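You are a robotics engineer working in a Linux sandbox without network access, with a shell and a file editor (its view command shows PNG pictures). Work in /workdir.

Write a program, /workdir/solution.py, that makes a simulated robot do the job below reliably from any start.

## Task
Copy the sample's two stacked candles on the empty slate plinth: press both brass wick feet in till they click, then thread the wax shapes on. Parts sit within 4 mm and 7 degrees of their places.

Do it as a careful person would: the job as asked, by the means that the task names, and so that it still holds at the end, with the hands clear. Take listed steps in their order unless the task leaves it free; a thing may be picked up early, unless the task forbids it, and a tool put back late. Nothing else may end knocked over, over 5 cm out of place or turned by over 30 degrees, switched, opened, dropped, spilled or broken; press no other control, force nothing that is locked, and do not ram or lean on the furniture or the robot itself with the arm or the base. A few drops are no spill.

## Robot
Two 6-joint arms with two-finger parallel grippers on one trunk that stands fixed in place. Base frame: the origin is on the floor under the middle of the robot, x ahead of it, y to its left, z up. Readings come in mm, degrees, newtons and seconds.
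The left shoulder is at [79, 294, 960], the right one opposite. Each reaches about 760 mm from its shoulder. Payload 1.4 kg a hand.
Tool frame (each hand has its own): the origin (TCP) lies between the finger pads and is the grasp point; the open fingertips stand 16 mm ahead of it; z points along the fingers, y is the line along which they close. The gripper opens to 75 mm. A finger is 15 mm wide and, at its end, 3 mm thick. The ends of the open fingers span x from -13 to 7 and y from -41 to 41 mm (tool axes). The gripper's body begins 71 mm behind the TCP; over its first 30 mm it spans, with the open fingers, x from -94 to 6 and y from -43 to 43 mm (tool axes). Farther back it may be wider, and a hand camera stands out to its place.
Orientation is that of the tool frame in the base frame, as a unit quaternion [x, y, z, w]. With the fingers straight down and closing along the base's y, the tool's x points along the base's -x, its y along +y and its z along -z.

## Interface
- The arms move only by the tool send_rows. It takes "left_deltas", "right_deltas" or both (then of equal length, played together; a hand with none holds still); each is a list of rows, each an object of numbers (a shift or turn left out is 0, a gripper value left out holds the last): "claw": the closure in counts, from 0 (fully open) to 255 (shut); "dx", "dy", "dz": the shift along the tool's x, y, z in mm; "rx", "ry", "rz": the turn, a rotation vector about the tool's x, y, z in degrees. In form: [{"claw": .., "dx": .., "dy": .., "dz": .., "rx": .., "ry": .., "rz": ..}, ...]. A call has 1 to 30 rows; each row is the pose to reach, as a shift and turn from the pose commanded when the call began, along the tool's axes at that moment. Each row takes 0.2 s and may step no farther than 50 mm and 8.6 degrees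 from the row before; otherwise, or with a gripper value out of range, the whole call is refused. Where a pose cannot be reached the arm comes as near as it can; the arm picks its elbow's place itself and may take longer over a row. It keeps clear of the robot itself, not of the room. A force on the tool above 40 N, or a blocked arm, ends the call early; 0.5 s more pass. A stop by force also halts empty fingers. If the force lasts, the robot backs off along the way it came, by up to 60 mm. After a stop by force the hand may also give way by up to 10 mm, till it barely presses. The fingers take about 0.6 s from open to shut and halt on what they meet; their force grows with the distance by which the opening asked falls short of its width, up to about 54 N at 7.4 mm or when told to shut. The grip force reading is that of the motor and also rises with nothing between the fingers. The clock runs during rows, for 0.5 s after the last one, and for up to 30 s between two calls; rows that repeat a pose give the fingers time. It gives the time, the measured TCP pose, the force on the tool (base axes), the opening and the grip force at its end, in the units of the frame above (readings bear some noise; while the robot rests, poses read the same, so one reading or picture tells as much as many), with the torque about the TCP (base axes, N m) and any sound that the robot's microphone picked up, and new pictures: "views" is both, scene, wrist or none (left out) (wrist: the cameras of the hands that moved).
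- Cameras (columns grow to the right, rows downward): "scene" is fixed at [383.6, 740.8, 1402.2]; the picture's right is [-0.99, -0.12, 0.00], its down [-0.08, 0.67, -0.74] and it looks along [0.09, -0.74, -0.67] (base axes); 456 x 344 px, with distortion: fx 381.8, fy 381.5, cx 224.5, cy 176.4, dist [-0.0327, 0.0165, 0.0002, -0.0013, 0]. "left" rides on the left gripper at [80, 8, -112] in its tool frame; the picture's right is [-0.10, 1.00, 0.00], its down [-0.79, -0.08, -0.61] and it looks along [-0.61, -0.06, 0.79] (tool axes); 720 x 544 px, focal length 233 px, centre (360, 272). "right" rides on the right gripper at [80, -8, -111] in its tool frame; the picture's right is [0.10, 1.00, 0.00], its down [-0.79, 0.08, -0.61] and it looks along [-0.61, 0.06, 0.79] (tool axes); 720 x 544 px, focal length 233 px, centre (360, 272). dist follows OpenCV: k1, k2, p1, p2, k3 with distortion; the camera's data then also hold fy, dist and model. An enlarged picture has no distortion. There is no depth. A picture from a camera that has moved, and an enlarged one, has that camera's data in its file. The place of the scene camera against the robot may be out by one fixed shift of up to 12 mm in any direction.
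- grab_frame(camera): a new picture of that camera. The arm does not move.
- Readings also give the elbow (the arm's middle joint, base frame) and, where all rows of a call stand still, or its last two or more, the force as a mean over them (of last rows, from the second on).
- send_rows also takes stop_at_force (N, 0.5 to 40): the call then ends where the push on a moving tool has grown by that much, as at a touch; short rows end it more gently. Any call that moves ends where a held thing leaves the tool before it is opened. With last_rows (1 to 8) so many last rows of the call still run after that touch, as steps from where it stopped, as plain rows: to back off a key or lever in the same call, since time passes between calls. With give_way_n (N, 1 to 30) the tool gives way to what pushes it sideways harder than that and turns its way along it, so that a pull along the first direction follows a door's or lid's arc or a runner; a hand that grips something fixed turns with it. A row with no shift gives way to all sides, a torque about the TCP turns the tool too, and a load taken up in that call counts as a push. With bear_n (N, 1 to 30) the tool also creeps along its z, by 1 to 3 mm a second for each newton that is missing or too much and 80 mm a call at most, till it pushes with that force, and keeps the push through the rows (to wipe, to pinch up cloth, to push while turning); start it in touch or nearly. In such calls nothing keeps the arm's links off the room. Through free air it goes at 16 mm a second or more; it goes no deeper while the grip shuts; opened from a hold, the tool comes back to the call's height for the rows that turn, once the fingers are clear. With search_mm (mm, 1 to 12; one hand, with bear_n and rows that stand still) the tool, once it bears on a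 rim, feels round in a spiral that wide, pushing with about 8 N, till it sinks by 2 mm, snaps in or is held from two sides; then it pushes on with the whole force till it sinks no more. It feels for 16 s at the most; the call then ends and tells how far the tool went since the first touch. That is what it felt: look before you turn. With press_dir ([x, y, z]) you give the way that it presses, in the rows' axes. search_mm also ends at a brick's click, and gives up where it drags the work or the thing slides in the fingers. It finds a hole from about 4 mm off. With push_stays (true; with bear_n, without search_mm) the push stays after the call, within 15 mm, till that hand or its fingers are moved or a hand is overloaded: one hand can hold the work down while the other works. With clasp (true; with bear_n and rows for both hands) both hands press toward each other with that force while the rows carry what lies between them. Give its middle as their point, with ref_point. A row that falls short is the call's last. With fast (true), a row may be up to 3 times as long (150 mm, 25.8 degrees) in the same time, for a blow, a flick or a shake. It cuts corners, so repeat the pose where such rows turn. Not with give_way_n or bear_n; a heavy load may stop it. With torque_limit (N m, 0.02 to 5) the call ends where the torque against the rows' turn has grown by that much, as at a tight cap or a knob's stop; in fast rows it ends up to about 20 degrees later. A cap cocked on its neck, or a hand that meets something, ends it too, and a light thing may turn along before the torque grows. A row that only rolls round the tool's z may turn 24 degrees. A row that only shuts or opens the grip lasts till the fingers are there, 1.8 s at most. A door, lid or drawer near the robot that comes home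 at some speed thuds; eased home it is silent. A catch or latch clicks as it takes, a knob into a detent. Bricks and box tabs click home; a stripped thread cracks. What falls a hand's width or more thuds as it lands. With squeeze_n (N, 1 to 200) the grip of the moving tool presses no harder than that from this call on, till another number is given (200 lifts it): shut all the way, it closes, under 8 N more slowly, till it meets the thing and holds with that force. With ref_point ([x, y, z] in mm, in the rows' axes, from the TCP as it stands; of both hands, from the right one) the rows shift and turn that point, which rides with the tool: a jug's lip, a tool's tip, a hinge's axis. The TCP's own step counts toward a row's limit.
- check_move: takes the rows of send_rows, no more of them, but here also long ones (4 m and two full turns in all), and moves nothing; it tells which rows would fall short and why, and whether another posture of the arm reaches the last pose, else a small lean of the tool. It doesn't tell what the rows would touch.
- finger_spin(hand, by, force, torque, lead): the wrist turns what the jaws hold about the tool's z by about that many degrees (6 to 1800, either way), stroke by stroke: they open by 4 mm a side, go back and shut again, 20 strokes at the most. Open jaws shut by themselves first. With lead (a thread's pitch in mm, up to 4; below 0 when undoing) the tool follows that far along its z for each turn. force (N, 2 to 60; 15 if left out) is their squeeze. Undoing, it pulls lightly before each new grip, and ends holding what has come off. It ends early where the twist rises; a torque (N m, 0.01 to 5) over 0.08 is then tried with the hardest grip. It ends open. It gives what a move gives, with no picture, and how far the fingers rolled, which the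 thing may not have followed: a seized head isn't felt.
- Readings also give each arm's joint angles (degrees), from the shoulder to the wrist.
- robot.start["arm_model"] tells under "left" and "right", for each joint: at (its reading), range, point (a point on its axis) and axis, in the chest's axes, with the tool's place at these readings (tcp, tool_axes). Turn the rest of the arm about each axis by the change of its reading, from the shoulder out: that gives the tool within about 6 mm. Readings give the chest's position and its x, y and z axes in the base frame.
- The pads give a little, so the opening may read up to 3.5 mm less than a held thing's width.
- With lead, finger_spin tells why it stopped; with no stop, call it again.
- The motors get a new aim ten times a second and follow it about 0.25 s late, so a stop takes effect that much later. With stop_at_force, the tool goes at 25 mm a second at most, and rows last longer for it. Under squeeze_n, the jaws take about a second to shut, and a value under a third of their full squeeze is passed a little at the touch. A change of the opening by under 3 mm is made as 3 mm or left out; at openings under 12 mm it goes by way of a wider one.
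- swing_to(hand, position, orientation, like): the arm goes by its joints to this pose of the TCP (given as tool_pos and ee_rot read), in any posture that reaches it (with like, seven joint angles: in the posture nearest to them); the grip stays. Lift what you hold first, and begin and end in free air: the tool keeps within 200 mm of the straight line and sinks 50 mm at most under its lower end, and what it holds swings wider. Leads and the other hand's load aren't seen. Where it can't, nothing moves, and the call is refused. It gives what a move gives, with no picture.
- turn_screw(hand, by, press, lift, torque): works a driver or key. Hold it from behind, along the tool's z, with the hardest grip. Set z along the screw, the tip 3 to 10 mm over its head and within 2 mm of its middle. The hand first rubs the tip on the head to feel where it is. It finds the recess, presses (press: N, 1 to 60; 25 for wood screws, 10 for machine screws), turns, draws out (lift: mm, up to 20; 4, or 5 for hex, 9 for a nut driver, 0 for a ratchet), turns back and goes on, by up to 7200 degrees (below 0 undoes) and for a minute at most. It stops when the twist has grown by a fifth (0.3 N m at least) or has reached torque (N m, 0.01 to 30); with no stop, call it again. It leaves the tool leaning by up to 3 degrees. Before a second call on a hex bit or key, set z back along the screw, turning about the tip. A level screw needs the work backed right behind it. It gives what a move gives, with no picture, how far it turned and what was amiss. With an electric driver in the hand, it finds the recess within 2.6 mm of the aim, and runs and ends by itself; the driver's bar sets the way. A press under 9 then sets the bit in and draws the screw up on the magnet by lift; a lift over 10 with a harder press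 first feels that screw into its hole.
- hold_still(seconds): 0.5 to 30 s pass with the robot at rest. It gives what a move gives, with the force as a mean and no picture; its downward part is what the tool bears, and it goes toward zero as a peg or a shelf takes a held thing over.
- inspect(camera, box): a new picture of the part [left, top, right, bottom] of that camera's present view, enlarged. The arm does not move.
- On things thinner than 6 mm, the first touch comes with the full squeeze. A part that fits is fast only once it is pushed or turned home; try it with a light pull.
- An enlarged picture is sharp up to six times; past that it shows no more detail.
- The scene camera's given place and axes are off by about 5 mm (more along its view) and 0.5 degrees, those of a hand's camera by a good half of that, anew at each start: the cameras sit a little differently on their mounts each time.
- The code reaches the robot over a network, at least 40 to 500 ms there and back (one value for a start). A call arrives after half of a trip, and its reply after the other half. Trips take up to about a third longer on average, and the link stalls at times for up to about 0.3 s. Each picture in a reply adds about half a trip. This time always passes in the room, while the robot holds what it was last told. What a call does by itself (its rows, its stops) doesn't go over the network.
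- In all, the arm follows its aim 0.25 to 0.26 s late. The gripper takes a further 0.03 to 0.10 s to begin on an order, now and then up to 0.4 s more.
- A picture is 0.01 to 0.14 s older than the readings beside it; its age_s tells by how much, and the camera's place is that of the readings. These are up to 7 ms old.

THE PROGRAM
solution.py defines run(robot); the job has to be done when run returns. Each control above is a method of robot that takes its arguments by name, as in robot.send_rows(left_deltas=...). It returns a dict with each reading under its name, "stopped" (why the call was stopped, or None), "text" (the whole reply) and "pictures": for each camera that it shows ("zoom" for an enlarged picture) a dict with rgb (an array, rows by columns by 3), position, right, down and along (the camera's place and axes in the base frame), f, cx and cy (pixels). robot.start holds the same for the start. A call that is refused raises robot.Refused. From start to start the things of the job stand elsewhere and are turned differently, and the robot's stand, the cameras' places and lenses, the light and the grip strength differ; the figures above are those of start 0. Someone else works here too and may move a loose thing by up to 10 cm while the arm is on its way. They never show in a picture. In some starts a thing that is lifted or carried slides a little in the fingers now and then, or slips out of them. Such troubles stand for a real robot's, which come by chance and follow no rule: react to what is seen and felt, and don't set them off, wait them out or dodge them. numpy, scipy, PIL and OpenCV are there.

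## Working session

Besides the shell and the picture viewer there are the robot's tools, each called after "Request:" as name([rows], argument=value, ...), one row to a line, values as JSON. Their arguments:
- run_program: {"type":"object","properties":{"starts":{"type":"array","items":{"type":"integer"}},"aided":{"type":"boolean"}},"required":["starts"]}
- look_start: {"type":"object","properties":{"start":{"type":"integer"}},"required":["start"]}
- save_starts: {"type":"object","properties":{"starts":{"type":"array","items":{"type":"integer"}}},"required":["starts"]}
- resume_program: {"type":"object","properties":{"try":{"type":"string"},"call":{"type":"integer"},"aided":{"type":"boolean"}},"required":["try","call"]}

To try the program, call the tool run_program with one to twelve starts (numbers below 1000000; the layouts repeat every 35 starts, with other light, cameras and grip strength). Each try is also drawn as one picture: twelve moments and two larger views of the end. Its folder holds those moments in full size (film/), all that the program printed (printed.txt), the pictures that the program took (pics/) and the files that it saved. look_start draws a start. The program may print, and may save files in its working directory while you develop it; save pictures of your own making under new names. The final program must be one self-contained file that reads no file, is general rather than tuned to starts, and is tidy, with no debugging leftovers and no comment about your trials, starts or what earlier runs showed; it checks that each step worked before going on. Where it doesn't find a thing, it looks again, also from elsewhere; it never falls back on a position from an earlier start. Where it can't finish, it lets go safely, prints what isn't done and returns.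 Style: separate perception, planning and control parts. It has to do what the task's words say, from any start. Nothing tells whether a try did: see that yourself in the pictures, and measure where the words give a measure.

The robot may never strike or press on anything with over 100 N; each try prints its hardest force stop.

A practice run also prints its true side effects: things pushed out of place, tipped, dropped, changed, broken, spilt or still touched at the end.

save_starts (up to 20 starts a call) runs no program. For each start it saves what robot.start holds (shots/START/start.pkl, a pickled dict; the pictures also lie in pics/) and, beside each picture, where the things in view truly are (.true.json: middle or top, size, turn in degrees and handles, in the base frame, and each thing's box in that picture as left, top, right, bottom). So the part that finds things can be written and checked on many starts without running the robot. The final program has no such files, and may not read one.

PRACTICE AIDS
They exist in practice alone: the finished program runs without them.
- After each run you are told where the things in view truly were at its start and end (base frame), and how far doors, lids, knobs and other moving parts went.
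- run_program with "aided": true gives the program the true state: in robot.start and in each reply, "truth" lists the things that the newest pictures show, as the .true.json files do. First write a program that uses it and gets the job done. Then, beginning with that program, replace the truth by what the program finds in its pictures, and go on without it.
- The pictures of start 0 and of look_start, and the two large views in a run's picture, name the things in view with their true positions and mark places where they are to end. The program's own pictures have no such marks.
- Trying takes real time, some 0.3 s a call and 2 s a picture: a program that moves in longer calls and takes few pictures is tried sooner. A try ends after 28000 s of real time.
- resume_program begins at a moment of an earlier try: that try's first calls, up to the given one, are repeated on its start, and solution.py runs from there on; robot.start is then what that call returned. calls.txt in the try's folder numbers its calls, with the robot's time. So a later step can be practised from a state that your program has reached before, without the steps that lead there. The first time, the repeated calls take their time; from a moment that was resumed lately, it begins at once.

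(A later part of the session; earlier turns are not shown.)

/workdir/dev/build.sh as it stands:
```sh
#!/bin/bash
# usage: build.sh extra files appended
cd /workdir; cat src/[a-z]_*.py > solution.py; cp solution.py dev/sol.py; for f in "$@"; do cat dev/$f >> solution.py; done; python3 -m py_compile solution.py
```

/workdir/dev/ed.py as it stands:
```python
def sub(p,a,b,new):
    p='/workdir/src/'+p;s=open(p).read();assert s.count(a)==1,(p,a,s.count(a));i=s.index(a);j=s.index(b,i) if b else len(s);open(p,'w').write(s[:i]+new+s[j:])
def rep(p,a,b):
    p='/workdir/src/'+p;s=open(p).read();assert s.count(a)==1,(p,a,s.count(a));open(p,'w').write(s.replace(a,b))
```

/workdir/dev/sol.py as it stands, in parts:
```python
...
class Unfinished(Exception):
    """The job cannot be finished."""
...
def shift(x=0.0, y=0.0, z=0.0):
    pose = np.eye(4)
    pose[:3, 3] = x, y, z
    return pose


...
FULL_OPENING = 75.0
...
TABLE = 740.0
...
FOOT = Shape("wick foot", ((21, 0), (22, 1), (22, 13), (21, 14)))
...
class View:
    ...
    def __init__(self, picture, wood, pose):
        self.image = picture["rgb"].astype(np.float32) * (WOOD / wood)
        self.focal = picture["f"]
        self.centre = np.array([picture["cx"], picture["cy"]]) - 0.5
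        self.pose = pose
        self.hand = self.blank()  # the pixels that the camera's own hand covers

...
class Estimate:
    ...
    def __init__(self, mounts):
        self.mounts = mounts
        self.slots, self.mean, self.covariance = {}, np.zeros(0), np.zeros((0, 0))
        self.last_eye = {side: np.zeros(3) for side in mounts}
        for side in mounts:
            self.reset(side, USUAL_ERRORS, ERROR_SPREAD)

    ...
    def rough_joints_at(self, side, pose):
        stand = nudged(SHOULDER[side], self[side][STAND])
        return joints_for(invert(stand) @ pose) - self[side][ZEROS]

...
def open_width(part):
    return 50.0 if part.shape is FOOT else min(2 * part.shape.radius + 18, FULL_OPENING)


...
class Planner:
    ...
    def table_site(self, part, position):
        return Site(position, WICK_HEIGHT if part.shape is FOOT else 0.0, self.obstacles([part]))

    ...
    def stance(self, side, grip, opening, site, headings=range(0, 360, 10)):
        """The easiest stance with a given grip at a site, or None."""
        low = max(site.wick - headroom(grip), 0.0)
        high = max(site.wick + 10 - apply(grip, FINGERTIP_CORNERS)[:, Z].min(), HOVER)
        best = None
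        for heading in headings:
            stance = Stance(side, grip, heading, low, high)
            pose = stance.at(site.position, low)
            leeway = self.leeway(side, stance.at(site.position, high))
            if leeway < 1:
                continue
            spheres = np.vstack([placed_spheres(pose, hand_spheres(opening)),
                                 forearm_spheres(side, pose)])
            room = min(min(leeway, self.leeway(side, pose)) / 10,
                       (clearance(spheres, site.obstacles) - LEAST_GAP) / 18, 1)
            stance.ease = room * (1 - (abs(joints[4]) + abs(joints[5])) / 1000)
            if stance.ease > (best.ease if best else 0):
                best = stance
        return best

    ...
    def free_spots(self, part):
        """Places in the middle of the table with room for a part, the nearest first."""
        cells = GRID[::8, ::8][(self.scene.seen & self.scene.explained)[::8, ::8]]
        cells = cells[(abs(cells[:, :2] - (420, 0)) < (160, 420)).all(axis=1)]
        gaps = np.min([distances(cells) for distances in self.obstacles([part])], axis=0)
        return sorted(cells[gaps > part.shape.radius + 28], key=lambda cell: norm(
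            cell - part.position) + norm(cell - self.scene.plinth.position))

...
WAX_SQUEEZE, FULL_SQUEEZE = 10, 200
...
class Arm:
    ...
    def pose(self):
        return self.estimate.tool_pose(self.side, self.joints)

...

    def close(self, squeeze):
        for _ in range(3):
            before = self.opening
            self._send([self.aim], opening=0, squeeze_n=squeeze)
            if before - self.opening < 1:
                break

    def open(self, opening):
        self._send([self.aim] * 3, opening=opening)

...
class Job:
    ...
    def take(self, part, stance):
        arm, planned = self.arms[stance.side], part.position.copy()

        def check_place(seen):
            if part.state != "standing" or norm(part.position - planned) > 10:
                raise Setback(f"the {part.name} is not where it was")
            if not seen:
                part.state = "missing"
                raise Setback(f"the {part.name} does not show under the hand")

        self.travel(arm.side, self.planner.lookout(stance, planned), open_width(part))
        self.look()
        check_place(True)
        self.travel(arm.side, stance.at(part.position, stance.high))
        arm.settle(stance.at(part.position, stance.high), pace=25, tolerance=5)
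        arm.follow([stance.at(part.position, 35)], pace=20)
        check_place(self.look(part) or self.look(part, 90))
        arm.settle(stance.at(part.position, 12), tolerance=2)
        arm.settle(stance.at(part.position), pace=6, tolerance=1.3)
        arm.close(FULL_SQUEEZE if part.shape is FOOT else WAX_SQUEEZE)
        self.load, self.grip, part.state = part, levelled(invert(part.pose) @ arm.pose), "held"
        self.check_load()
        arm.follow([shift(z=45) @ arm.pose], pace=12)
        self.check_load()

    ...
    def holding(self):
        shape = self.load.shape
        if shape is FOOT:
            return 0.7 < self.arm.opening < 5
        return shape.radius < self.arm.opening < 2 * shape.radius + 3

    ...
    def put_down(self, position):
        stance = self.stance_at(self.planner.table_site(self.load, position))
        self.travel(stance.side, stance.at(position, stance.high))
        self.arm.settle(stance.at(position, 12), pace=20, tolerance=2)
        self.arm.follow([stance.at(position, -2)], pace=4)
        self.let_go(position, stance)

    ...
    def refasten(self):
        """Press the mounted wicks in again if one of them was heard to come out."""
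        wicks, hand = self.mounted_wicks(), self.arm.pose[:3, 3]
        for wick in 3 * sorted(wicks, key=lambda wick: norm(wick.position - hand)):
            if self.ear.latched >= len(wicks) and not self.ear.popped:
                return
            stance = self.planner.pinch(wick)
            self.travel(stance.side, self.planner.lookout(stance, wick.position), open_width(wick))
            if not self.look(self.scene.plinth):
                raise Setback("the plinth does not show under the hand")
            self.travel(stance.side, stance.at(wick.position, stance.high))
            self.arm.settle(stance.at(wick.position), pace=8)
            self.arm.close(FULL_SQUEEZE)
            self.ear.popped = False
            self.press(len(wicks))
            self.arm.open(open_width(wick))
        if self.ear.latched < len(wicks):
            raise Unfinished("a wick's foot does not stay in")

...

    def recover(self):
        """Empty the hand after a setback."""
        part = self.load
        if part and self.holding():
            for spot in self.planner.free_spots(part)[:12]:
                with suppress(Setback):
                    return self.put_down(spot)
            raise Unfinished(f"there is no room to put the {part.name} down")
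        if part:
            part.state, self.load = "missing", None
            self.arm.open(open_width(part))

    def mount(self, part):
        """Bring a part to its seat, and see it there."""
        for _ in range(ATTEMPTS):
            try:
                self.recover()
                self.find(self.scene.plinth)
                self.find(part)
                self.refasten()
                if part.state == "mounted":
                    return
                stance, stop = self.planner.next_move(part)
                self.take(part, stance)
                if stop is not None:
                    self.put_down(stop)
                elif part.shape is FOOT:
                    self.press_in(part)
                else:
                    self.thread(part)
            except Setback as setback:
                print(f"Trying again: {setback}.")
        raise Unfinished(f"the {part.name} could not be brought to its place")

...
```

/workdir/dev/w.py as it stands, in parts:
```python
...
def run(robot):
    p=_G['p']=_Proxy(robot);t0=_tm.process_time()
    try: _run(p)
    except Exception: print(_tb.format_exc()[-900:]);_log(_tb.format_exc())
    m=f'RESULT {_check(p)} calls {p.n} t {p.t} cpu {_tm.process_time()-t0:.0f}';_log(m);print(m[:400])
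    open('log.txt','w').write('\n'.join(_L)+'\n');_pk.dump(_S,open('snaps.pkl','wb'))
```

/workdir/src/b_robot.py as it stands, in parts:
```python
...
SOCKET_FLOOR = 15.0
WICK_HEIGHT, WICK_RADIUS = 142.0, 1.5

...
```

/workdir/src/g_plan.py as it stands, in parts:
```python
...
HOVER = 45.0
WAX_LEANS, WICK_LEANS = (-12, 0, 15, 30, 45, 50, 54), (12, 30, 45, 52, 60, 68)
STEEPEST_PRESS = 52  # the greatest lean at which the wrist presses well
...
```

```bash
cd /workdir/dev; cat > lint.py <<'E'
import dis,builtins,types,sol,re
src=open('/workdir/dev/sol.py').read()
def walk(c):
    yield c
    for k in c.co_consts:
        if isinstance(k,types.CodeType): yield from walk(k)
for c in walk(compile(src,'s','exec')):
    for i in dis.get_instructions(c):
        if i.opname=='LOAD_GLOBAL' and not hasattr(sol,i.argval) and not hasattr(builtins,i.argval): print('UNDEFINED',i.argval,'in',c.co_name)
for n in set(re.findall(r'def (\w+)',src))|{n for n in vars(sol) if not n.startswith('__')}:
    if len(re.findall(r'\b'+n+r'\b',src))<2 and n!='run' and not n.startswith('__'): print('unused',n)
for pre,cls in (('planner',sol.Planner),('scene',sol.Scene),('arm',sol.Arm),('estimate',sol.Estimate),('view',sol.View)):
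    for n in set(re.findall(r'\b'+pre+r'\.(\w+)',src)):
        if not hasattr(cls,n) and n not in cls.__init__.__code__.co_names and n not in('opening','reading'): print('ATTR?',pre,n)
for i,l in enumerate(src.split('\n')):
    if len(l)>100: print('long',i+1,len(l))
E
echo 'cd dev; python3 lint.py' >> build.sh; python3 - <<'E'
from ed import *
rep('g_plan.py','''            stance.ease = room * (1 - (abs(joints[4]) + abs(joints[5])) / 1000)
''','''            twist = abs(self.estimate.rough_joints_at(side, pose)[4:]).sum()
            stance.ease = room * (1 - twist / 1000)
''')
rep('j_job.py','''        arm.close(FULL_SQUEEZE if part.shape is FOOT else WAX_SQUEEZE)
''','''        arm.close(part)
''')
rep('j_job.py','self.arm.close(FULL_SQUEEZE)','self.arm.close(wick)')
rep('h_control.py','''    def close(self, squeeze):
''','''    def close(self, part):
        squeeze = FULL_SQUEEZE if part.shape is FOOT else WAX_SQUEEZE
''')
sub('j_job.py','    def recover(','    def mount(','''    def recover(self):
        """Empty the hand after a setback."""
        part = self.load
        if part is None:
            return
        self.arm.close(part)
        if self.holding():
            for spot in self.planner.free_spots(part):
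                if self.planner.stance(self.arm.side, self.grip, open_width(part),
                                       self.planner.table_site(part, spot)):
                    return self.put_down(spot)
            raise Unfinished(f"there is no room to put the {part.name} down")
        part.pose, part.state, self.load = shift(*self.arm.pose[:2, 3], TABLE), "missing", None
        self.arm.open(FULL_OPENING)

''')
s=open('w.py').read().replace('print(_tb.format_exc()[-900:])','print(_tb.format_exc()[-150:])').replace('print(m[:400])','print(m[:60])');open('w.py','w').write(s)
E
./build.sh w.py; cat ../runs/018_*/log.txt | grep "read.*True" | cut -c24- | sort | uniq -c; cat ../runs/018_*/log.txt | grep -c "mount.*False"; export OMP_NUM_THREADS=1; (python3 p1.py 0 1 3 5 15 > o1.txt & python3 p1.py 13 19 25 30 31 > o2.txt; wait; cat o1.txt o2.txt)
```

```text
unused WICK_RADIUS
     12 True ['red disc', 'cream rosette', 'green saucer', 'yellow disc', 'pink rosette', 'blue cone', 'teal disc', 'orange ball', 'purple rosette', 'cream saucer', 'red ball']
0
0 r60>r30 l45 r50d12 l-12 l-12 r45d6 r45 r30 l15 l30 l15 r30 l15 7s
1 r45 l30 r15>l54d2 l50d12 l45d6 r45d6 l45 l30 l30 l30 l30 r45 l30 3s
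3 l30 r45>l45 r15>l54d2 l-12 l45d6 l-12 l45 l45 l45e0.4 l30 l45 r50 l45 6s
5 r12 l12 r-12 l-12e0.3 l-12 r-12 r-12 l30 l15 l-12e0.0 r-12 r-12 l-12 6s
15 l12 l12 r-12 l54d2 l-12 r-12 r-12 l15d3 l15 l15 r-12 r-12 l15 6s
13 l60>l30 l45 r50d12 l-12 r45d6 r45d6 r45 r45 r30 r45 r30 r45 l30 9s
19 r45e0.2 r45 r50d12e0.1 l-12 l45d6e0.2 r-12 r-12e0.2 r-12 l15 l15 r-12e0.1 r0 l15 6s
25 l60>r45e0.2 r45 r-12 r50d12 l-12 r-12 r30d6 l30 l-12 l30 r0 r0 r15 9s
30 r30 r45 l54d2 l-12e0.2 l-12 r45d6 r45 r30 l-12 l0>r45e0.1 l-12 r45 l-12 8s
31 r52 l45 r50d12 l30>r54d2 r45d6 r50 r45 r54 r45 l50e0.2 l45 l50 l30 4s
```

```bash
cd /workdir/dev; python3 - <<'E'
from ed import *
rep('g_plan.py','(-12, 0, 15, 30, 45, 50, 54)','(-24, -12, 0, 15, 30, 45, 50, 54)')
rep('b_robot.py','WICK_HEIGHT, WICK_RADIUS = 142.0, 1.5','WICK_HEIGHT = 142.0')
E
./build.sh w.py; python3 p1.py 19
```

```text
19 r45e0.2 r45 r-24e0.1 l-12 l45d6e0.2 r-12 r-12e0.2 r-12 l15 l15 r-24e0.2 r0 l15 6s
```

Request:
run_program(starts=[0,1,3,7,8,9,10,11,12,13,14,15], aided=true)

```text
start 0: the program ran to its end; ended at 908 s after 482 calls; force stops 0; side effects: none; picture: runs/019_start0/film.png
truly, at the start (base frame, mm): empty slate plinth middle [480.0, 70.0, 750.0], turned -90.0 degrees; red wax disc middle [510.0, -368.0, 748.0], turned -58.0 degrees; cream wax rosette middle [375.0, 274.0, 749.0], turned -124.0 degrees; green wax saucer middle [348.0, -302.0, 751.0], turned 148.0 degrees; yellow wax disc middle [494.0, 371.0, 748.0], turned 165.0 degrees; pink wax rosette middle [354.0, -57.0, 749.0], turned -65.0 degrees; blue wax cone middle [557.0, 274.0, 753.0], turned 159.0 degrees; teal wax disc middle [375.0, 75.0, 748.0], turned 88.0 degrees; orange wax ball middle [541.0, -153.0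, 755.0], turned -56.0 degrees; purple wax rosette middle [588.0, -78.0, 749.0], turned -62.0 degrees; cream wax saucer middle [481.0, 240.0, 751.0], turned -34.0 degrees; red wax ball middle [470.0, -203.0, 755.0], turned 51.0 degrees; footed wick middle [673.0, 313.0, 811.0], turned 148.0 degrees; footed wick middle [673.0, -1.0, 811.0], turned -89.0 degrees
truly, at the end (base frame, mm): empty slate plinth middle [480.0, 70.0, 750.0], turned -90.0 degrees; red wax disc middle [479.0, 121.0, 777.0], turned -68.0 degrees; cream wax rosette middle [480.0, 122.0, 794.0], turned -34.0 degrees; green wax saucer middle [480.0, 122.0, 814.0], turned -131.0 degrees; yellow wax disc middle [480.0, 122.0, 833.0], turned 149.0 degrees; pink wax rosette middle [481.0, 122.0, 850.0], turned -44.0 degrees; blue wax cone middle [480.0, 122.0, 872.0], turned 141.0 degrees; teal wax disc middle [481.0, 18.0, 777.0], turned 42.0 degrees; orange wax ball middle [480.0, 19.0, 800.0], turned -36.0 degrees; purple wax rosette middle [481.0, 18.0, 824.0], turned -52.0 degrees; cream wax saucer middle [480.0, 17.0, 844.0], turned 4.0 degrees; red wax ball middle [480.0, 18.0, 870.0], turned 71.0 degrees; footed wick middle [480.0, 122.0, 826.0], turned 131.0 degrees; footed wick middle [480.0, 18.0, 826.0], turned -73.0 degrees
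Trying again: stopped in row 5 (right hand): the held thing left the tool; the commanded pose is now the measured one.
Trying again: the cream saucer is not where it was.
RESULT OK calls 482 t 908.2 cpu 29

start 1: the program ran to its end; ended at 451 s after 181 calls; force stops 0; side effects: none; picture: runs/019_start1/film.png
truly, at the start (base frame, mm): empty slate plinth middle [574.0, 110.0, 750.0], turned -96.0 degrees; red wax disc middle [531.0, -231.0, 748.0], turned 147.0 degrees; cream wax rosette middle [432.0, 260.0, 749.0], turned -64.0 degrees; green wax saucer middle [414.0, 76.0, 751.0], turned 114.0 degrees; yellow wax disc middle [599.0, 529.0, 748.0], turned -172.0 degrees; pink wax rosette middle [386.0, -45.0, 749.0], turned -117.0 degrees; blue wax cone middle [424.0, 373.0, 753.0], turned 64.0 degrees; teal wax disc middle [560.0, 400.0, 748.0], turned -36.0 degrees; orange wax ball middle [600.0, -45.0, 755.0], turned 7.0 degrees; purple wax rosette middle [467.0, -92.0, 749.0], turned -117.0 degrees; cream wax saucer middle [335.0, 36.0, 751.0], turned 102.0 degrees; red wax ball middle [674.0, -48.0, 755.0], turned -43.0 degrees; footed wick middle [421.0, 534.0, 811.0], turned -58.0 degrees; footed wick middle [390.0, -345.0, 811.0], turned 151.0 degrees
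truly, at the end (base frame, mm): empty slate plinth middle [574.0, 110.0, 750.0], turned -97.0 degrees; red wax disc middle [531.0, -231.0, 748.0], turned 147.0 degrees; cream wax rosette middle [432.0, 260.0, 749.0], turned -64.0 degrees; green wax saucer middle [414.0, 76.0, 751.0], turned 114.0 degrees; yellow wax disc middle [599.0, 529.0, 748.0], turned -172.0 degrees; pink wax rosette middle [386.0, -45.0, 749.0], turned -117.0 degrees; blue wax cone middle [424.0, 373.0, 753.0], turned 64.0 degrees; teal wax disc middle [560.0, 400.0, 748.0], turned -36.0 degrees; orange wax ball middle [600.0, -45.0, 755.0], turned 7.0 degrees; purple wax rosette middle [467.0, -92.0, 749.0], turned -117.0 degrees; cream wax saucer middle [335.0, 36.0, 751.0], turned 102.0 degrees; red wax ball middle [674.0, -48.0, 755.0], turned -43.0 degrees; footed wick middle [580.0, 162.0, 826.0], turned -108.0 degrees; footed wick middle [568.0, 59.0, 826.0], turned -97.0 degrees
Not done, as the empty plinth is nowhere to be seen. Not in place: footed wick, red disc, yellow disc, teal disc, cream rosette, pink rosette, purple rosette, green saucer, cream saucer, orange ball, red ball, blue cone.
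RESULT BAD red disc [ -49.3 -392.6  -29. ] tilt 0; cream ros

start 3: the program ran to its end; ended at 853 s after 480 calls; force stops 0; side effects: none; picture: runs/019_start3/film.png
truly, at the start (base frame, mm): empty slate plinth middle [577.0, 156.0, 750.0], turned -175.0 degrees; red wax disc middle [503.0, -358.0, 748.0], turned -102.0 degrees; cream wax rosette middle [352.0, 136.0, 749.0], turned -101.0 degrees; green wax saucer middle [292.0, -104.0, 751.0], turned 149.0 degrees; yellow wax disc middle [305.0, 5.0, 748.0], turned -11.0 degrees; pink wax rosette middle [465.0, -183.0, 749.0], turned -94.0 degrees; blue wax cone middle [326.0, 325.0, 753.0], turned 169.0 degrees; teal wax disc middle [455.0, 263.0, 748.0], turned 174.0 degrees; orange wax ball middle [380.0, -129.0, 755.0], turned 149.0 degrees; purple wax rosette middle [327.0, -282.0, 749.0], turned -60.0 degrees; cream wax saucer middle [506.0, -12.0, 751.0], turned 153.0 degrees; red wax ball middle [619.0, -258.0, 755.0], turned 85.0 degrees; footed wick middle [583.0, -175.0, 811.0], turned -94.0 degrees; footed wick middle [304.0, -188.0, 811.0], turned 159.0 degrees
truly, at the end (base frame, mm): empty slate plinth middle [576.0, 156.0, 750.0], turned -175.0 degrees; red wax disc middle [629.0, 160.0, 777.0], turned -91.0 degrees; cream wax rosette middle [629.0, 160.0, 794.0], turned -61.0 degrees; green wax saucer middle [628.0, 160.0, 814.0], turned -140.0 degrees; yellow wax disc middle [629.0, 160.0, 833.0], turned 39.0 degrees; pink wax rosette middle [629.0, 160.0, 850.0], turned -65.0 degrees; blue wax cone middle [629.0, 160.0, 872.0], turned 69.0 degrees; teal wax disc middle [524.0, 150.0, 777.0], turned 34.0 degrees; orange wax ball middle [525.0, 151.0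, 800.0], turned -171.0 degrees; purple wax rosette middle [524.0, 151.0, 824.0], turned 0.0 degrees; cream wax saucer middle [525.0, 151.0, 844.0], turned 173.0 degrees; red wax ball middle [526.0, 151.0, 870.0], turned 125.0 degrees; footed wick middle [628.0, 161.0, 826.0], turned -126.0 degrees; footed wick middle [525.0, 151.0, 826.0], turned -163.0 degrees
RESULT OK calls 480 t 852.5 cpu 29

start 7: the program ran to its end; ended at 891 s after 472 calls; force stops 0; side effects: none; picture: runs/019_start7/film.png
truly, at the start (base frame, mm): empty slate plinth middle [456.0, -85.0, 750.0], turned -172.0 degrees; red wax disc middle [488.0, -463.0, 748.0], turned 58.0 degrees; cream wax rosette middle [429.0, 51.0, 749.0], turned -95.0 degrees; green wax saucer middle [658.0, -256.0, 751.0], turned 10.0 degrees; yellow wax disc middle [643.0, 22.0, 748.0], turned -138.0 degrees; pink wax rosette middle [333.0, -265.0, 749.0], turned -108.0 degrees; blue wax cone middle [328.0, 99.0, 753.0], turned -28.0 degrees; teal wax disc middle [431.0, 214.0, 748.0], turned -34.0 degrees; orange wax ball middle [612.0, -62.0, 755.0], turned -141.0 degrees; purple wax rosette middle [410.0, -224.0, 749.0], turned -75.0 degrees; cream wax saucer middle [628.0, 234.0, 751.0], turned -7.0 degrees; red wax ball middle [481.0, -285.0, 755.0], turned -17.0 degrees; footed wick middle [507.0, 121.0, 811.0], turned -18.0 degrees; footed wick middle [335.0, -353.0, 811.0], turned 160.0 degrees
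truly, at the end (base frame, mm): empty slate plinth middle [456.0, -85.0, 750.0], turned -172.0 degrees; red wax disc middle [508.0, -78.0, 777.0], turned 78.0 degrees; cream wax rosette middle [507.0, -79.0, 794.0], turned -115.0 degrees; green wax saucer middle [506.0, -78.0, 814.0], turned 40.0 degrees; yellow wax disc middle [507.0, -79.0, 833.0], turned 172.0 degrees; pink wax rosette middle [508.0, -78.0, 850.0], turned 162.0 degrees; blue wax cone middle [508.0, -77.0, 872.0], turned -8.0 degrees; teal wax disc middle [404.0, -93.0, 777.0], turned -175.0 degrees; orange wax ball middle [404.0, -93.0, 800.0], turned -131.0 degrees; purple wax rosette middle [405.0, -92.0, 824.0], turned -65.0 degrees; cream wax saucer middle [404.0, -93.0, 844.0], turned -47.0 degrees; red wax ball middle [403.0, -92.0, 870.0], turned 14.0 degrees; footed wick middle [507.0, -78.0, 826.0], turned -57.0 degrees
Trying again: the teal disc is not where it was.
Trying again: stopped in row 5 (left hand): the held thing left the tool; the commanded pose is now the measured one.
RESULT OK calls 472 t 890.7 cpu 29

start 8: the program ran to its end; ended at 779 s after 434 calls; force stops 0; side effects: none; picture: runs/019_start8/film.png
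truly, at the start (base frame, mm): empty slate plinth middle [371.0, 10.0, 750.0], turned -7.0 degrees; red wax disc middle [420.0, -415.0, 748.0], turned 116.0 degrees; cream wax rosette middle [308.0, 208.0, 749.0], turned -74.0 degrees; green wax saucer middle [475.0, -313.0, 751.0], turned 155.0 degrees; yellow wax disc middle [390.0, 127.0, 748.0], turned -54.0 degrees; pink wax rosette middle [322.0, -94.0, 749.0], turned -83.0 degrees; blue wax cone middle [615.0, 162.0, 753.0], turned -68.0 degrees; teal wax disc middle [530.0, 48.0, 748.0], turned 31.0 degrees; orange wax ball middle [497.0, -244.0, 755.0], turned -97.0 degrees; purple wax rosette middle [426.0, -127.0, 749.0], turned -84.0 degrees; cream wax saucer middle [418.0, 333.0, 751.0], turned -162.0 degrees; red wax ball middle [612.0, -222.0, 755.0], turned 93.0 degrees; footed wick middle [506.0, 272.0, 811.0], turned -4.0 degrees; footed wick middle [527.0, -89.0, 811.0], turned 62.0 degrees; sample sign middle [679.0, -67.0, 766.0], turned -95.0 degrees
truly, at the end (base frame, mm): empty slate plinth middle [371.0, 10.0, 750.0], turned -7.0 degrees; red wax disc middle [318.0, 16.0, 777.0], turned -65.0 degrees; cream wax rosette middle [319.0, 16.0, 794.0], turned 156.0 degrees; green wax saucer middle [320.0, 16.0, 814.0], turned -65.0 degrees; yellow wax disc middle [320.0, 15.0, 833.0], turned -64.0 degrees; pink wax rosette middle [320.0, 16.0, 850.0], turned -23.0 degrees; blue wax cone middle [319.0, 15.0, 872.0], turned -178.0 degrees; teal wax disc middle [422.0, 3.0, 777.0], turned 22.0 degrees; orange wax ball middle [422.0, 3.0, 800.0], turned 133.0 degrees; purple wax rosette middle [422.0, 4.0, 824.0], turned -74.0 degrees; cream wax saucer middle [423.0, 3.0, 844.0], turned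 157.0 degrees; red wax ball middle [422.0, 4.0, 870.0], turned 122.0 degrees; footed wick middle [319.0, 16.0, 826.0], turned -62.0 degrees; footed wick middle [422.0, 4.0, 826.0], turned 81.0 degrees
Trying again: the cream rosette is not where it was.
RESULT OK calls 434 t 779.0 cpu 32

start 9: the program ran to its end; ended at 957 s after 528 calls; force stops 0; side effects: none; picture: runs/019_start9/film.png
truly, at the start (base frame, mm): empty slate plinth middle [480.0, 165.0, 750.0], turned 176.0 degrees; red wax disc middle [577.0, -136.0, 748.0], turned -139.0 degrees; cream wax rosette middle [382.0, 298.0, 749.0], turned -95.0 degrees; green wax saucer middle [576.0, 43.0, 751.0], turned -150.0 degrees; yellow wax disc middle [406.0, 391.0, 748.0], turned -142.0 degrees; pink wax rosette middle [333.0, -71.0, 749.0], turned -96.0 degrees; blue wax cone middle [448.0, 307.0, 753.0], turned -85.0 degrees; teal wax disc middle [558.0, 389.0, 748.0], turned 44.0 degrees; orange wax ball middle [443.0, 17.0, 755.0], turned -13.0 degrees; purple wax rosette middle [442.0, -63.0, 749.0], turned -74.0 degrees; cream wax saucer middle [314.0, 175.0, 751.0], turned -168.0 degrees; red wax ball middle [591.0, -250.0, 755.0], turned -67.0 degrees; footed wick middle [354.0, 473.0, 811.0], turned 22.0 degrees; footed wick middle [498.0, -318.0, 811.0], turned 65.0 degrees
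truly, at the end (base frame, mm): empty slate plinth middle [480.0, 165.0, 750.0], turned 176.0 degrees; red wax disc middle [532.0, 161.0, 777.0], turned -163.0 degrees; cream wax rosette middle [532.0, 162.0, 794.0], turned -5.0 degrees; green wax saucer middle [532.0, 160.0, 814.0], turned -139.0 degrees; yellow wax disc middle [533.0, 161.0, 833.0], turned -172.0 degrees; pink wax rosette middle [532.0, 162.0, 850.0], turned -66.0 degrees; blue wax cone middle [532.0, 161.0, 872.0], turned -98.0 degrees; teal wax disc middle [428.0, 168.0, 777.0], turned -176.0 degrees; orange wax ball middle [429.0, 168.0, 800.0], turned -157.0 degrees; purple wax rosette middle [429.0, 169.0, 824.0], turned -65.0 degrees; cream wax saucer middle [428.0, 168.0, 844.0], turned -156.0 degrees; red wax ball middle [428.0, 169.0, 870.0], turned -27.0 degrees; footed wick middle [428.0, 168.0, 826.0], turned 119.0 degrees; footed wick middle [532.0, 161.0, 826.0], turned 88.0 degrees
Trying again: something holds the hand back.
Trying again: something holds the hand back.
Trying again: stopped in row 6 (right hand): the held thing left the tool; the commanded pose is now the measured one.
Trying again: stopped in row 5 (left hand): the held thing left the tool; the commanded pose is now the measured one.
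Trying again: stopped in row 5 (left hand): the held thing left the tool; the commanded pose is now the measured one.
Trying again: stopped in row 5 (left hand): the held thing left the tool; the commanded pose is now the measured one.
RESULT OK calls 528 t 956.6 cpu 31

start 10: the program ran to its end; ended at 997 s after 505 calls; force stops 0; side effects: none; picture: runs/019_start10/film.png
truly, at the start (base frame, mm): empty slate plinth middle [430.0, 70.0, 750.0], turned -90.0 degrees; red wax disc middle [591.0, -308.0, 748.0], turned -122.0 degrees; cream wax rosette middle [360.0, 308.0, 749.0], turned -56.0 degrees; green wax saucer middle [329.0, -224.0, 751.0], turned -65.0 degrees; yellow wax disc middle [385.0, 393.0, 748.0], turned 170.0 degrees; pink wax rosette middle [302.0, -62.0, 749.0], turned -65.0 degrees; blue wax cone middle [651.0, 27.0, 753.0], turned 128.0 degrees; teal wax disc middle [461.0, 327.0, 748.0], turned 4.0 degrees; orange wax ball middle [535.0, 107.0, 755.0], turned 176.0 degrees; purple wax rosette middle [494.0, -112.0, 749.0], turned -86.0 degrees; cream wax saucer middle [449.0, 236.0, 751.0], turned 125.0 degrees; red wax ball middle [299.0, -339.0, 755.0], turned -131.0 degrees; footed wick middle [570.0, 177.0, 811.0], turned -90.0 degrees; footed wick middle [311.0, 109.0, 811.0], turned -75.0 degrees; finished sample middle [687.0, 202.0, 818.0], turned -86.0 degrees; sample sign middle [628.0, -139.0, 766.0], turned -85.0 degrees
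truly, at the end (base frame, mm): empty slate plinth middle [430.0, 70.0, 750.0], turned -90.0 degrees; red wax disc middle [430.0, 122.0, 777.0], turned 138.0 degrees; cream wax rosette middle [430.0, 123.0, 794.0], turned 14.0 degrees; green wax saucer middle [429.0, 123.0, 814.0], turned -35.0 degrees; yellow wax disc middle [430.0, 121.0, 833.0], turned 140.0 degrees; pink wax rosette middle [430.0, 123.0, 850.0], turned -50.0 degrees; blue wax cone middle [430.0, 123.0, 872.0], turned 162.0 degrees; teal wax disc middle [430.0, 17.0, 777.0], turned -136.0 degrees; orange wax ball middle [430.0, 18.0, 800.0], turned -43.0 degrees; purple wax rosette middle [430.0, 19.0, 824.0], turned -76.0 degrees; cream wax saucer middle [429.0, 18.0, 844.0], turned 43.0 degrees; red wax ball middle [431.0, 18.0, 870.0], turned 29.0 degrees; footed wick middle [430.0, 122.0, 826.0], turned -153.0 degrees; footed wick middle [430.0, 18.0, 826.0], turned -116.0 degrees
Trying again: stopped in row 6 (right hand): the held thing left the tool; the commanded pose is now the measured one.
Trying again: stopped in row 5 (right hand): the held thing left the tool; the commanded pose is now the measured one.
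Trying again: stopped in row 11 (left hand): the held thing left the tool; the commanded pose is now the measured one.
RESULT OK calls 505 t 996.2 cpu 33

start 11: the program ran to its end; ended at 180 s after 75 calls; force stops 0; side effects: sc wick1 is still touched; picture: runs/019_start11/film.png
truly, at the start (base frame, mm): empty slate plinth middle [504.0, 84.0, 750.0], turned -92.0 degrees; red wax disc middle [614.0, 102.0, 748.0], turned 68.0 degrees; cream wax rosette middle [414.0, 252.0, 749.0], turned -104.0 degrees; green wax saucer middle [345.0, -349.0, 751.0], turned -45.0 degrees; yellow wax disc middle [492.0, 265.0, 748.0], turned -10.0 degrees; pink wax rosette middle [386.0, -6.0, 749.0], turned -94.0 degrees; blue wax cone middle [699.0, 373.0, 753.0], turned 136.0 degrees; teal wax disc middle [368.0, 466.0, 748.0], turned -95.0 degrees; orange wax ball middle [418.0, -284.0, 755.0], turned 9.0 degrees; purple wax rosette middle [475.0, -80.0, 749.0], turned -88.0 degrees; cream wax saucer middle [349.0, 161.0, 751.0], turned 148.0 degrees; red wax ball middle [614.0, -222.0, 755.0], turned 135.0 degrees; footed wick middle [368.0, 332.0, 811.0], turned -172.0 degrees; footed wick middle [555.0, -139.0, 811.0], turned 63.0 degrees
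truly, at the end (base frame, mm): empty slate plinth middle [504.0, 84.0, 750.0], turned -92.0 degrees; red wax disc middle [614.0, 102.0, 748.0], turned 68.0 degrees; cream wax rosette middle [414.0, 252.0, 749.0], turned -104.0 degrees; green wax saucer middle [345.0, -349.0, 751.0], turned -45.0 degrees; yellow wax disc middle [492.0, 265.0, 748.0], turned -10.0 degrees; pink wax rosette middle [386.0, -6.0, 749.0], turned -94.0 degrees; blue wax cone middle [699.0, 373.0, 753.0], turned 136.0 degrees; teal wax disc middle [368.0, 466.0, 748.0], turned -95.0 degrees; orange wax ball middle [418.0, -284.0, 755.0], turned 9.0 degrees; purple wax rosette middle [475.0, -80.0, 749.0], turned -88.0 degrees; cream wax saucer middle [349.0, 161.0, 751.0], turned 148.0 degrees; red wax ball middle [614.0, -222.0, 755.0], turned 135.0 degrees; footed wick middle [368.0, 332.0, 811.0], turned -172.0 degrees; footed wick middle [575.0, -65.0, 811.0], turned 46.0 degrees; sample sign middle [699.0, -124.0, 766.0], turned -94.0 degrees; finished sample middle [780.0, 179.0, 818.0], turned -116.0 degrees
Trying again: something holds the hand back.
Trying again: something holds the hand back.
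Trying again: something holds the hand back.
Trying again: something holds the hand back.
Trying again: something holds the hand back.
Not done, as the footed wick could not be brought to its place. Not in place: footed wick, footed wick, red disc, yellow disc, teal disc, cream rosette, pink rosette, purple rosette, green saucer, cream saucer, orange ball, red ball, blue cone.
RESULT BAD footed wick [  69.2 -201.   -15. ] tilt 0; red di

start 12: the program ran to its end; ended at 932 s after 464 calls; force stops 0; side effects: none; picture: runs/019_start12/film.png
truly, at the start (base frame, mm): empty slate plinth middle [581.0, -136.0, 750.0], turned -57.0 degrees; red wax disc middle [409.0, -614.0, 748.0], turned 2.0 degrees; cream wax rosette middle [345.0, 47.0, 749.0], turned -109.0 degrees; green wax saucer middle [368.0, -54.0, 751.0], turned 102.0 degrees; yellow wax disc middle [590.0, 255.0, 748.0], turned 92.0 degrees; pink wax rosette middle [395.0, -226.0, 749.0], turned -124.0 degrees; blue wax cone middle [336.0, 249.0, 753.0], turned -39.0 degrees; teal wax disc middle [428.0, 206.0, 748.0], turned 173.0 degrees; orange wax ball middle [672.0, -415.0, 755.0], turned -52.0 degrees; purple wax rosette middle [483.0, -342.0, 749.0], turned -87.0 degrees; cream wax saucer middle [621.0, 26.0, 751.0], turned -123.0 degrees; red wax ball middle [370.0, -337.0, 755.0], turned -155.0 degrees; footed wick middle [315.0, -211.0, 811.0], turned -79.0 degrees; footed wick middle [390.0, -491.0, 811.0], turned -39.0 degrees
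truly, at the end (base frame, mm): empty slate plinth middle [581.0, -136.0, 750.0], turned -57.0 degrees; red wax disc middle [552.0, -92.0, 777.0], turned 102.0 degrees; cream wax rosette middle [553.0, -93.0, 794.0], turned -27.0 degrees; green wax saucer middle [553.0, -92.0, 814.0], turned 154.0 degrees; yellow wax disc middle [553.0, -92.0, 833.0], turned 51.0 degrees; pink wax rosette middle [553.0, -92.0, 850.0], turned -94.0 degrees; blue wax cone middle [553.0, -92.0, 872.0], turned -129.0 degrees; teal wax disc middle [609.0, -179.0, 777.0], turned 123.0 degrees; orange wax ball middle [608.0, -179.0, 800.0], turned -29.0 degrees; purple wax rosette middle [609.0, -179.0, 824.0], turned -57.0 degrees; cream wax saucer middle [609.0, -179.0, 844.0], turned -104.0 degrees; red wax ball middle [609.0, -179.0, 870.0], turned 145.0 degrees; footed wick middle [553.0, -92.0, 826.0], turned -12.0 degrees; footed wick middle [609.0, -179.0, 826.0], turned 73.0 degrees
RESULT OK calls 464 t 931.5 cpu 24

start 13: the program ran to its end; ended at 856 s after 459 calls; force stops 0; side effects: none; picture: runs/019_start13/film.png
truly, at the start (base frame, mm): empty slate plinth middle [486.0, 78.0, 750.0], turned 101.0 degrees; red wax disc middle [490.0, -278.0, 748.0], turned 149.0 degrees; cream wax rosette middle [380.0, 244.0, 749.0], turned -62.0 degrees; green wax saucer middle [351.0, -28.0, 751.0], turned 52.0 degrees; yellow wax disc middle [296.0, 146.0, 748.0], turned -26.0 degrees; pink wax rosette middle [437.0, -179.0, 749.0], turned -82.0 degrees; blue wax cone middle [424.0, 489.0, 753.0], turned -28.0 degrees; teal wax disc middle [569.0, 371.0, 748.0], turned -23.0 degrees; orange wax ball middle [409.0, -251.0, 755.0], turned 55.0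 degrees; purple wax rosette middle [458.0, -86.0, 749.0], turned -94.0 degrees; cream wax saucer middle [585.0, -111.0, 751.0], turned -3.0 degrees; red wax ball middle [438.0, -366.0, 755.0], turned 109.0 degrees; footed wick middle [685.0, 54.0, 811.0], turned -113.0 degrees; footed wick middle [630.0, 138.0, 811.0], turned 3.0 degrees
truly, at the end (base frame, mm): empty slate plinth middle [486.0, 78.0, 750.0], turned 101.0 degrees; red wax disc middle [496.0, 27.0, 777.0], turned -151.0 degrees; cream wax rosette middle [496.0, 27.0, 794.0], turned -102.0 degrees; green wax saucer middle [496.0, 26.0, 814.0], turned 113.0 degrees; yellow wax disc middle [496.0, 26.0, 833.0], turned -156.0 degrees; pink wax rosette middle [497.0, 27.0, 850.0], turned -62.0 degrees; blue wax cone middle [497.0, 26.0, 872.0], turned -88.0 degrees; teal wax disc middle [476.0, 129.0, 777.0], turned 146.0 degrees; orange wax ball middle [476.0, 128.0, 800.0], turned 25.0 degrees; purple wax rosette middle [477.0, 128.0, 824.0], turned -54.0 degrees; cream wax saucer middle [477.0, 128.0, 844.0], turned 17.0 degrees; red wax ball middle [476.0, 128.0, 870.0], turned -172.0 degrees; footed wick middle [496.0, 27.0, 826.0], turned -104.0 degrees; footed wick middle [476.0, 129.0, 826.0], turned 2.0 degrees
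Trying again: the purple rosette is not where it was.
RESULT OK calls 459 t 856.2 cpu 28

start 14: the program ran to its end; ended at 840 s after 453 calls; force stops 0; side effects: none; picture: runs/019_start14/film.png
truly, at the start (base frame, mm): empty slate plinth middle [495.0, -118.0, 750.0], turned -92.0 degrees; red wax disc middle [268.0, -331.0, 748.0], turned 177.0 degrees; cream wax rosette middle [350.0, 215.0, 749.0], turned -59.0 degrees; green wax saucer middle [324.0, 108.0, 751.0], turned 1.0 degrees; yellow wax disc middle [417.0, 378.0, 748.0], turned 61.0 degrees; pink wax rosette middle [251.0, -115.0, 749.0], turned -128.0 degrees; blue wax cone middle [502.0, 34.0, 753.0], turned -133.0 degrees; teal wax disc middle [437.0, 193.0, 748.0], turned 103.0 degrees; orange wax ball middle [258.0, -254.0, 755.0], turned 56.0 degrees; purple wax rosette middle [360.0, -179.0, 749.0], turned -55.0 degrees; cream wax saucer middle [337.0, -14.0, 751.0], turned 45.0 degrees; red wax ball middle [439.0, -290.0, 755.0], turned 56.0 degrees; footed wick middle [545.0, 170.0, 811.0], turned 149.0 degrees; footed wick middle [352.0, -440.0, 811.0], turned 86.0 degrees; sample sign middle [612.0, -135.0, 766.0], turned -116.0 degrees; finished sample middle [701.0, 92.0, 818.0], turned -65.0 degrees
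truly, at the end (base frame, mm): empty slate plinth middle [495.0, -118.0, 750.0], turned -92.0 degrees; red wax disc middle [496.0, -65.0, 777.0], turned -13.0 degrees; cream wax rosette middle [497.0, -66.0, 794.0], turned -116.0 degrees; green wax saucer middle [497.0, -66.0, 814.0], turned -60.0 degrees; yellow wax disc middle [497.0, -66.0, 833.0], turned -10.0 degrees; pink wax rosette middle [497.0, -66.0, 850.0], turned -37.0 degrees; blue wax cone middle [497.0, -66.0, 872.0], turned -123.0 degrees; teal wax disc middle [493.0, -169.0, 777.0], turned 44.0 degrees; orange wax ball middle [493.0, -169.0, 800.0], turned -44.0 degrees; purple wax rosette middle [493.0, -169.0, 824.0], turned 5.0 degrees; cream wax saucer middle [492.0, -170.0, 844.0], turned 16.0 degrees; red wax ball middle [493.0, -169.0, 870.0], turned 76.0 degrees; footed wick middle [496.0, -66.0, 826.0], turned 119.0 degrees; footed wick middle [493.0, -170.0, 826.0], turned 38.0 degrees
Trying again: stopped in row 19 (right hand): the held thing left the tool; the commanded pose is now the measured one.
RESULT OK calls 453 t 839.4 cpu 27

start 15: the program ran to its end; ended at 946 s after 471 calls; force stops 0; side effects: none; picture: runs/019_start15/film.png
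truly, at the start (base frame, mm): empty slate plinth middle [296.0, -20.0, 750.0], turned -161.0 degrees; red wax disc middle [325.0, -295.0, 748.0], turned 10.0 degrees; cream wax rosette middle [200.0, 189.0, 749.0], turned -81.0 degrees; green wax saucer middle [422.0, -186.0, 751.0], turned -66.0 degrees; yellow wax disc middle [349.0, 204.0, 748.0], turned -151.0 degrees; pink wax rosette middle [241.0, -172.0, 749.0], turned -98.0 degrees; blue wax cone middle [436.0, 222.0, 753.0], turned -36.0 degrees; teal wax disc middle [523.0, 251.0, 748.0], turned -145.0 degrees; orange wax ball middle [494.0, -92.0, 755.0], turned 99.0 degrees; purple wax rosette middle [309.0, -150.0, 749.0], turned -82.0 degrees; cream wax saucer middle [450.0, 347.0, 751.0], turned -110.0 degrees; red wax ball middle [406.0, -338.0, 755.0], turned 165.0 degrees; footed wick middle [414.0, 122.0, 811.0], turned -92.0 degrees; footed wick middle [464.0, 12.0, 811.0], turned -2.0 degrees; sample sign middle [584.0, -224.0, 766.0], turned -95.0 degrees
truly, at the end (base frame, mm): empty slate plinth middle [296.0, -20.0, 750.0], turned -161.0 degrees; red wax disc middle [346.0, -3.0, 777.0], turned -34.0 degrees; cream wax rosette middle [346.0, -4.0, 794.0], turned -40.0 degrees; green wax saucer middle [345.0, -3.0, 814.0], turned -126.0 degrees; yellow wax disc middle [346.0, -3.0, 833.0], turned 150.0 degrees; pink wax rosette middle [345.0, -2.0, 850.0], turned -109.0 degrees; blue wax cone middle [346.0, -4.0, 872.0], turned -75.0 degrees; teal wax disc middle [248.0, -36.0, 777.0], turned 83.0 degrees; orange wax ball middle [247.0, -36.0, 800.0], turned 78.0 degrees; purple wax rosette middle [247.0, -36.0, 824.0], turned -72.0 degrees; cream wax saucer middle [247.0, -37.0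, 844.0], turned 176.0 degrees; red wax ball middle [247.0, -36.0, 870.0], turned -89.0 degrees; footed wick middle [346.0, -3.0, 826.0], turned -118.0 degrees; footed wick middle [247.0, -36.0, 826.0], turned -32.0 degrees
Trying again: stopped in row 6 (left hand): the held thing left the tool; the commanded pose is now the measured one.
Trying again: stopped in row 8 (right hand): the held thing left the tool; the commanded pose is now the measured one.
RESULT OK calls 471 t 945.4 cpu 34
```

```bash
cd /workdir/dev; python3 ev.py 19 | cut -c1-130 | head -120
```

```text
# 019_start0 RESULT OK calls 482 t 908.2 cpu 29
   53 footed wick | HEARD None (right hand): the held thing left the tool
   53 footed wick | SETBACK (right hand): the held thing left the tool
   57 look footed wick:M>S@[663 -16]
   144 look sample:S>S@[800 162]
   357 look cream saucer:S>S@[550 213]
   357 cream saucer | SETBACK the cream saucer is not where it was
# 019_start1 RESULT BAD red disc [ -49.3 -392.6  -29. ] tilt 0; cream rosette [-148.3   98.4  -45. ] tilt 0; green saucer [-166.3 
   89 look empty plinth:S>M@[580 108 ] orange ball:S>M@[605 -48 ]
   99 look footed wick:M>S@[594 157 ]
   101 look orange ball:M>S@[605 -47] footed wick:S>S@[603 163]
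   103 look footed wick:S>S@[594  149]
   108 look footed wick:S>S@[594 179]
   112 look footed wick:S>S@[604 147]
   118 look footed wick:S>S@[599  163]
   120 look footed wick:S>S@[596 167]
   122 look footed wick:S>S@[596  151]
   128 look footed wick:S>S@[604 186]
   134 look footed wick:S>S@[598 172]
   148 look footed wick:S>S@[606 185]
   150 look footed wick:S>S@[602 189]
   154 look footed wick:S>S@[606 178]
   158 look footed wick:S>S@[597 179]
   160 look footed wick:S>M@[597 179]
   167 look footed wick:M>S@[593 157]
   171 look footed wick:S>S@[601 153]
   175 look footed wick:S>S@[605 146]
   179 look footed wick:S>S@[597 139]
# 019_start3 RESULT OK calls 480 t 852.5 cpu 29
   73 footed wick overs 2 grips 1
   73 footed wick | plan [ 591.1 -176. ] right h10 ease 1.00 lean 45.0 tcp [-4.2 54.1] y 0.0 roll 0.0 via [570.  50. 740.] 0.6s
   98 look footed wick:M>S@[569  50]
   129 red disc | plan [ 510.4 -359.3] right h350 ease 1.00 lean 15.0 tcp [-1.6 18.1] y 0.0 roll 0.0 via [ 530. -110.  740.] 3.7
   151 look red disc:M>S@[ 530 -110 ]
   160 look sample:S>S@[731 -50] empty plinth:S>S@[586 152] red disc:S>S@[ 529 -113] teal disc:S>S@[465 260] red ball:S>S@[ 623 -2
# 019_start7 RESULT OK calls 472 t 890.7 cpu 29
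   65 footed wick overs 3 grips 1
   134 look teal disc:S>M@[422 220]
   135 teal disc | SETBACK the teal disc is not where it was
   137 look teal disc:M>S@[475  246]
   302 yellow disc | HEARD None (left hand): the held thing left the tool
   302 yellow disc | SETBACK (left hand): the held thing left the tool
   307 look yellow disc:M>S@[630  32]
   379 cream saucer overs 2 grips 2
# 019_start8 RESULT OK calls 434 t 779.0 cpu 32
   171 look cream rosette:S>M@[302 209]
   172 look cream rosette:M>S@[303 284]
   172 cream rosette | SETBACK the cream rosette is not where it was
   229 orange ball   let go [ 0.9 -0.3 39.6]
# 019_start9 RESULT OK calls 528 t 956.6 cpu 31
   55 footed wick | grip #55 w 1.9 was lean 52.2 tcp [-3.9 54. ] y 0.0 roll 0.0 now None
   63 footed wick | SETBACK something holds the hand back
   73 footed wick | SETBACK something holds the hand back
   75 footed wick | HEARD thud (right hand): the held thing left the tool
   75 footed wick | SETBACK (right hand): the held thing left the tool
   82 look footed wick:M>S@[363  46 ]
   149 red disc | HEARD None (left hand): the held thing left the tool
   149 red disc | SETBACK (left hand): the held thing left the tool
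   158 look red disc:M>S@[ 573 -134]
   278 orange ball   let go [ 1.   1.1 39.8]
   294 green saucer | HEARD None (left hand): the held thing left the tool
   294 green saucer | SETBACK (left hand): the held thing left the tool
   299 look green saucer:M>S@[595   67]
   339 purple rosette | HEARD None (left hand): the held thing left the tool
   339 purple rosette | SETBACK (left hand): the held thing left the tool
   348 look purple rosette:M>S@[439 -63]
# 019_start10 RESULT OK calls 505 t 996.2 cpu 33
   71 footed wick overs 2 grips 1
   126 red disc | HEARD thud (right hand): the held thing left the tool
   126 red disc | SETBACK (right hand): the held thing left the tool
   132 look red disc:M>S@[ 583  -309]
   297 purple rosette | HEARD None (right hand): the held thing left the tool
   297 purple rosette | SETBACK (right hand): the held thing left the tool
   303 look purple rosette:M>S@[ 484 -118]
   471 blue cone | HEARD thud (left hand): the held thing left the tool
   471 blue cone | SETBACK (left hand): the held thing left the tool
   475 look blue cone:M>S@[558  90]
   477 look sample:S>M@[680 200]
# 019_start11 RESULT BAD footed wick [  69.2 -201.   -15. ] tilt 0; red disc [108.2 -34.  -29. ] tilt 0; cream rosette [-91.8 116.
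   57 footed wick | grip #57 w 1.7 was lean 30.0 tcp [-3.3 70.7] y 0.0 roll 0.0 now None
   59 footed wick | SETBACK something holds the hand back
   62 footed wick | SETBACK something holds the hand back
   65 footed wick | SETBACK something holds the hand back
   68 footed wick | SETBACK something holds the hand back
   71 footed wick | SETBACK something holds the hand back
   74 footed wick | SETBACK something holds the hand back
# 019_start12 RESULT OK calls 464 t 931.5 cpu 24
   114 footed wick overs 4 grips 1
   405 pink rosette overs 2 grips 2
# 019_start13 RESULT OK calls 459 t 856.2 cpu 28
   70 footed wick overs 2 grips 1
   114 footed wick overs 2 grips 1
   277 look purple rosette:S>M@[468  -94]
   278 look purple rosette:M>S@[ 408 -106]
   278 purple rosette | SETBACK the purple rosette is not where it was
# 019_start14 RESULT OK calls 453 t 839.4 cpu 27
   41 look cream saucer:S>S@[335  -1]
   177 cream rosette | HEARD thud (right hand): the held thing left the tool
   177 cream rosette | SETBACK (right hand): the held thing left the tool
   183 look cream rosette:M>S@[413   8] cream saucer:S>S@[334 -15]
# 019_start15 RESULT OK calls 471 t 945.4 cpu 34
   99 footed wick | HEARD thud (left hand): the held thing left the tool
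   99 footed wick | SETBACK (left hand): the held thing left the tool
   139 red disc | HEARD thud (right hand): the held thing left the tool
   139 red disc | SETBACK (right hand): the held thing left the tool
   145 look red disc:M>S@[ 324 -257]
   257 orange ball   let go [ 1.3 -0.3 39.6]
```

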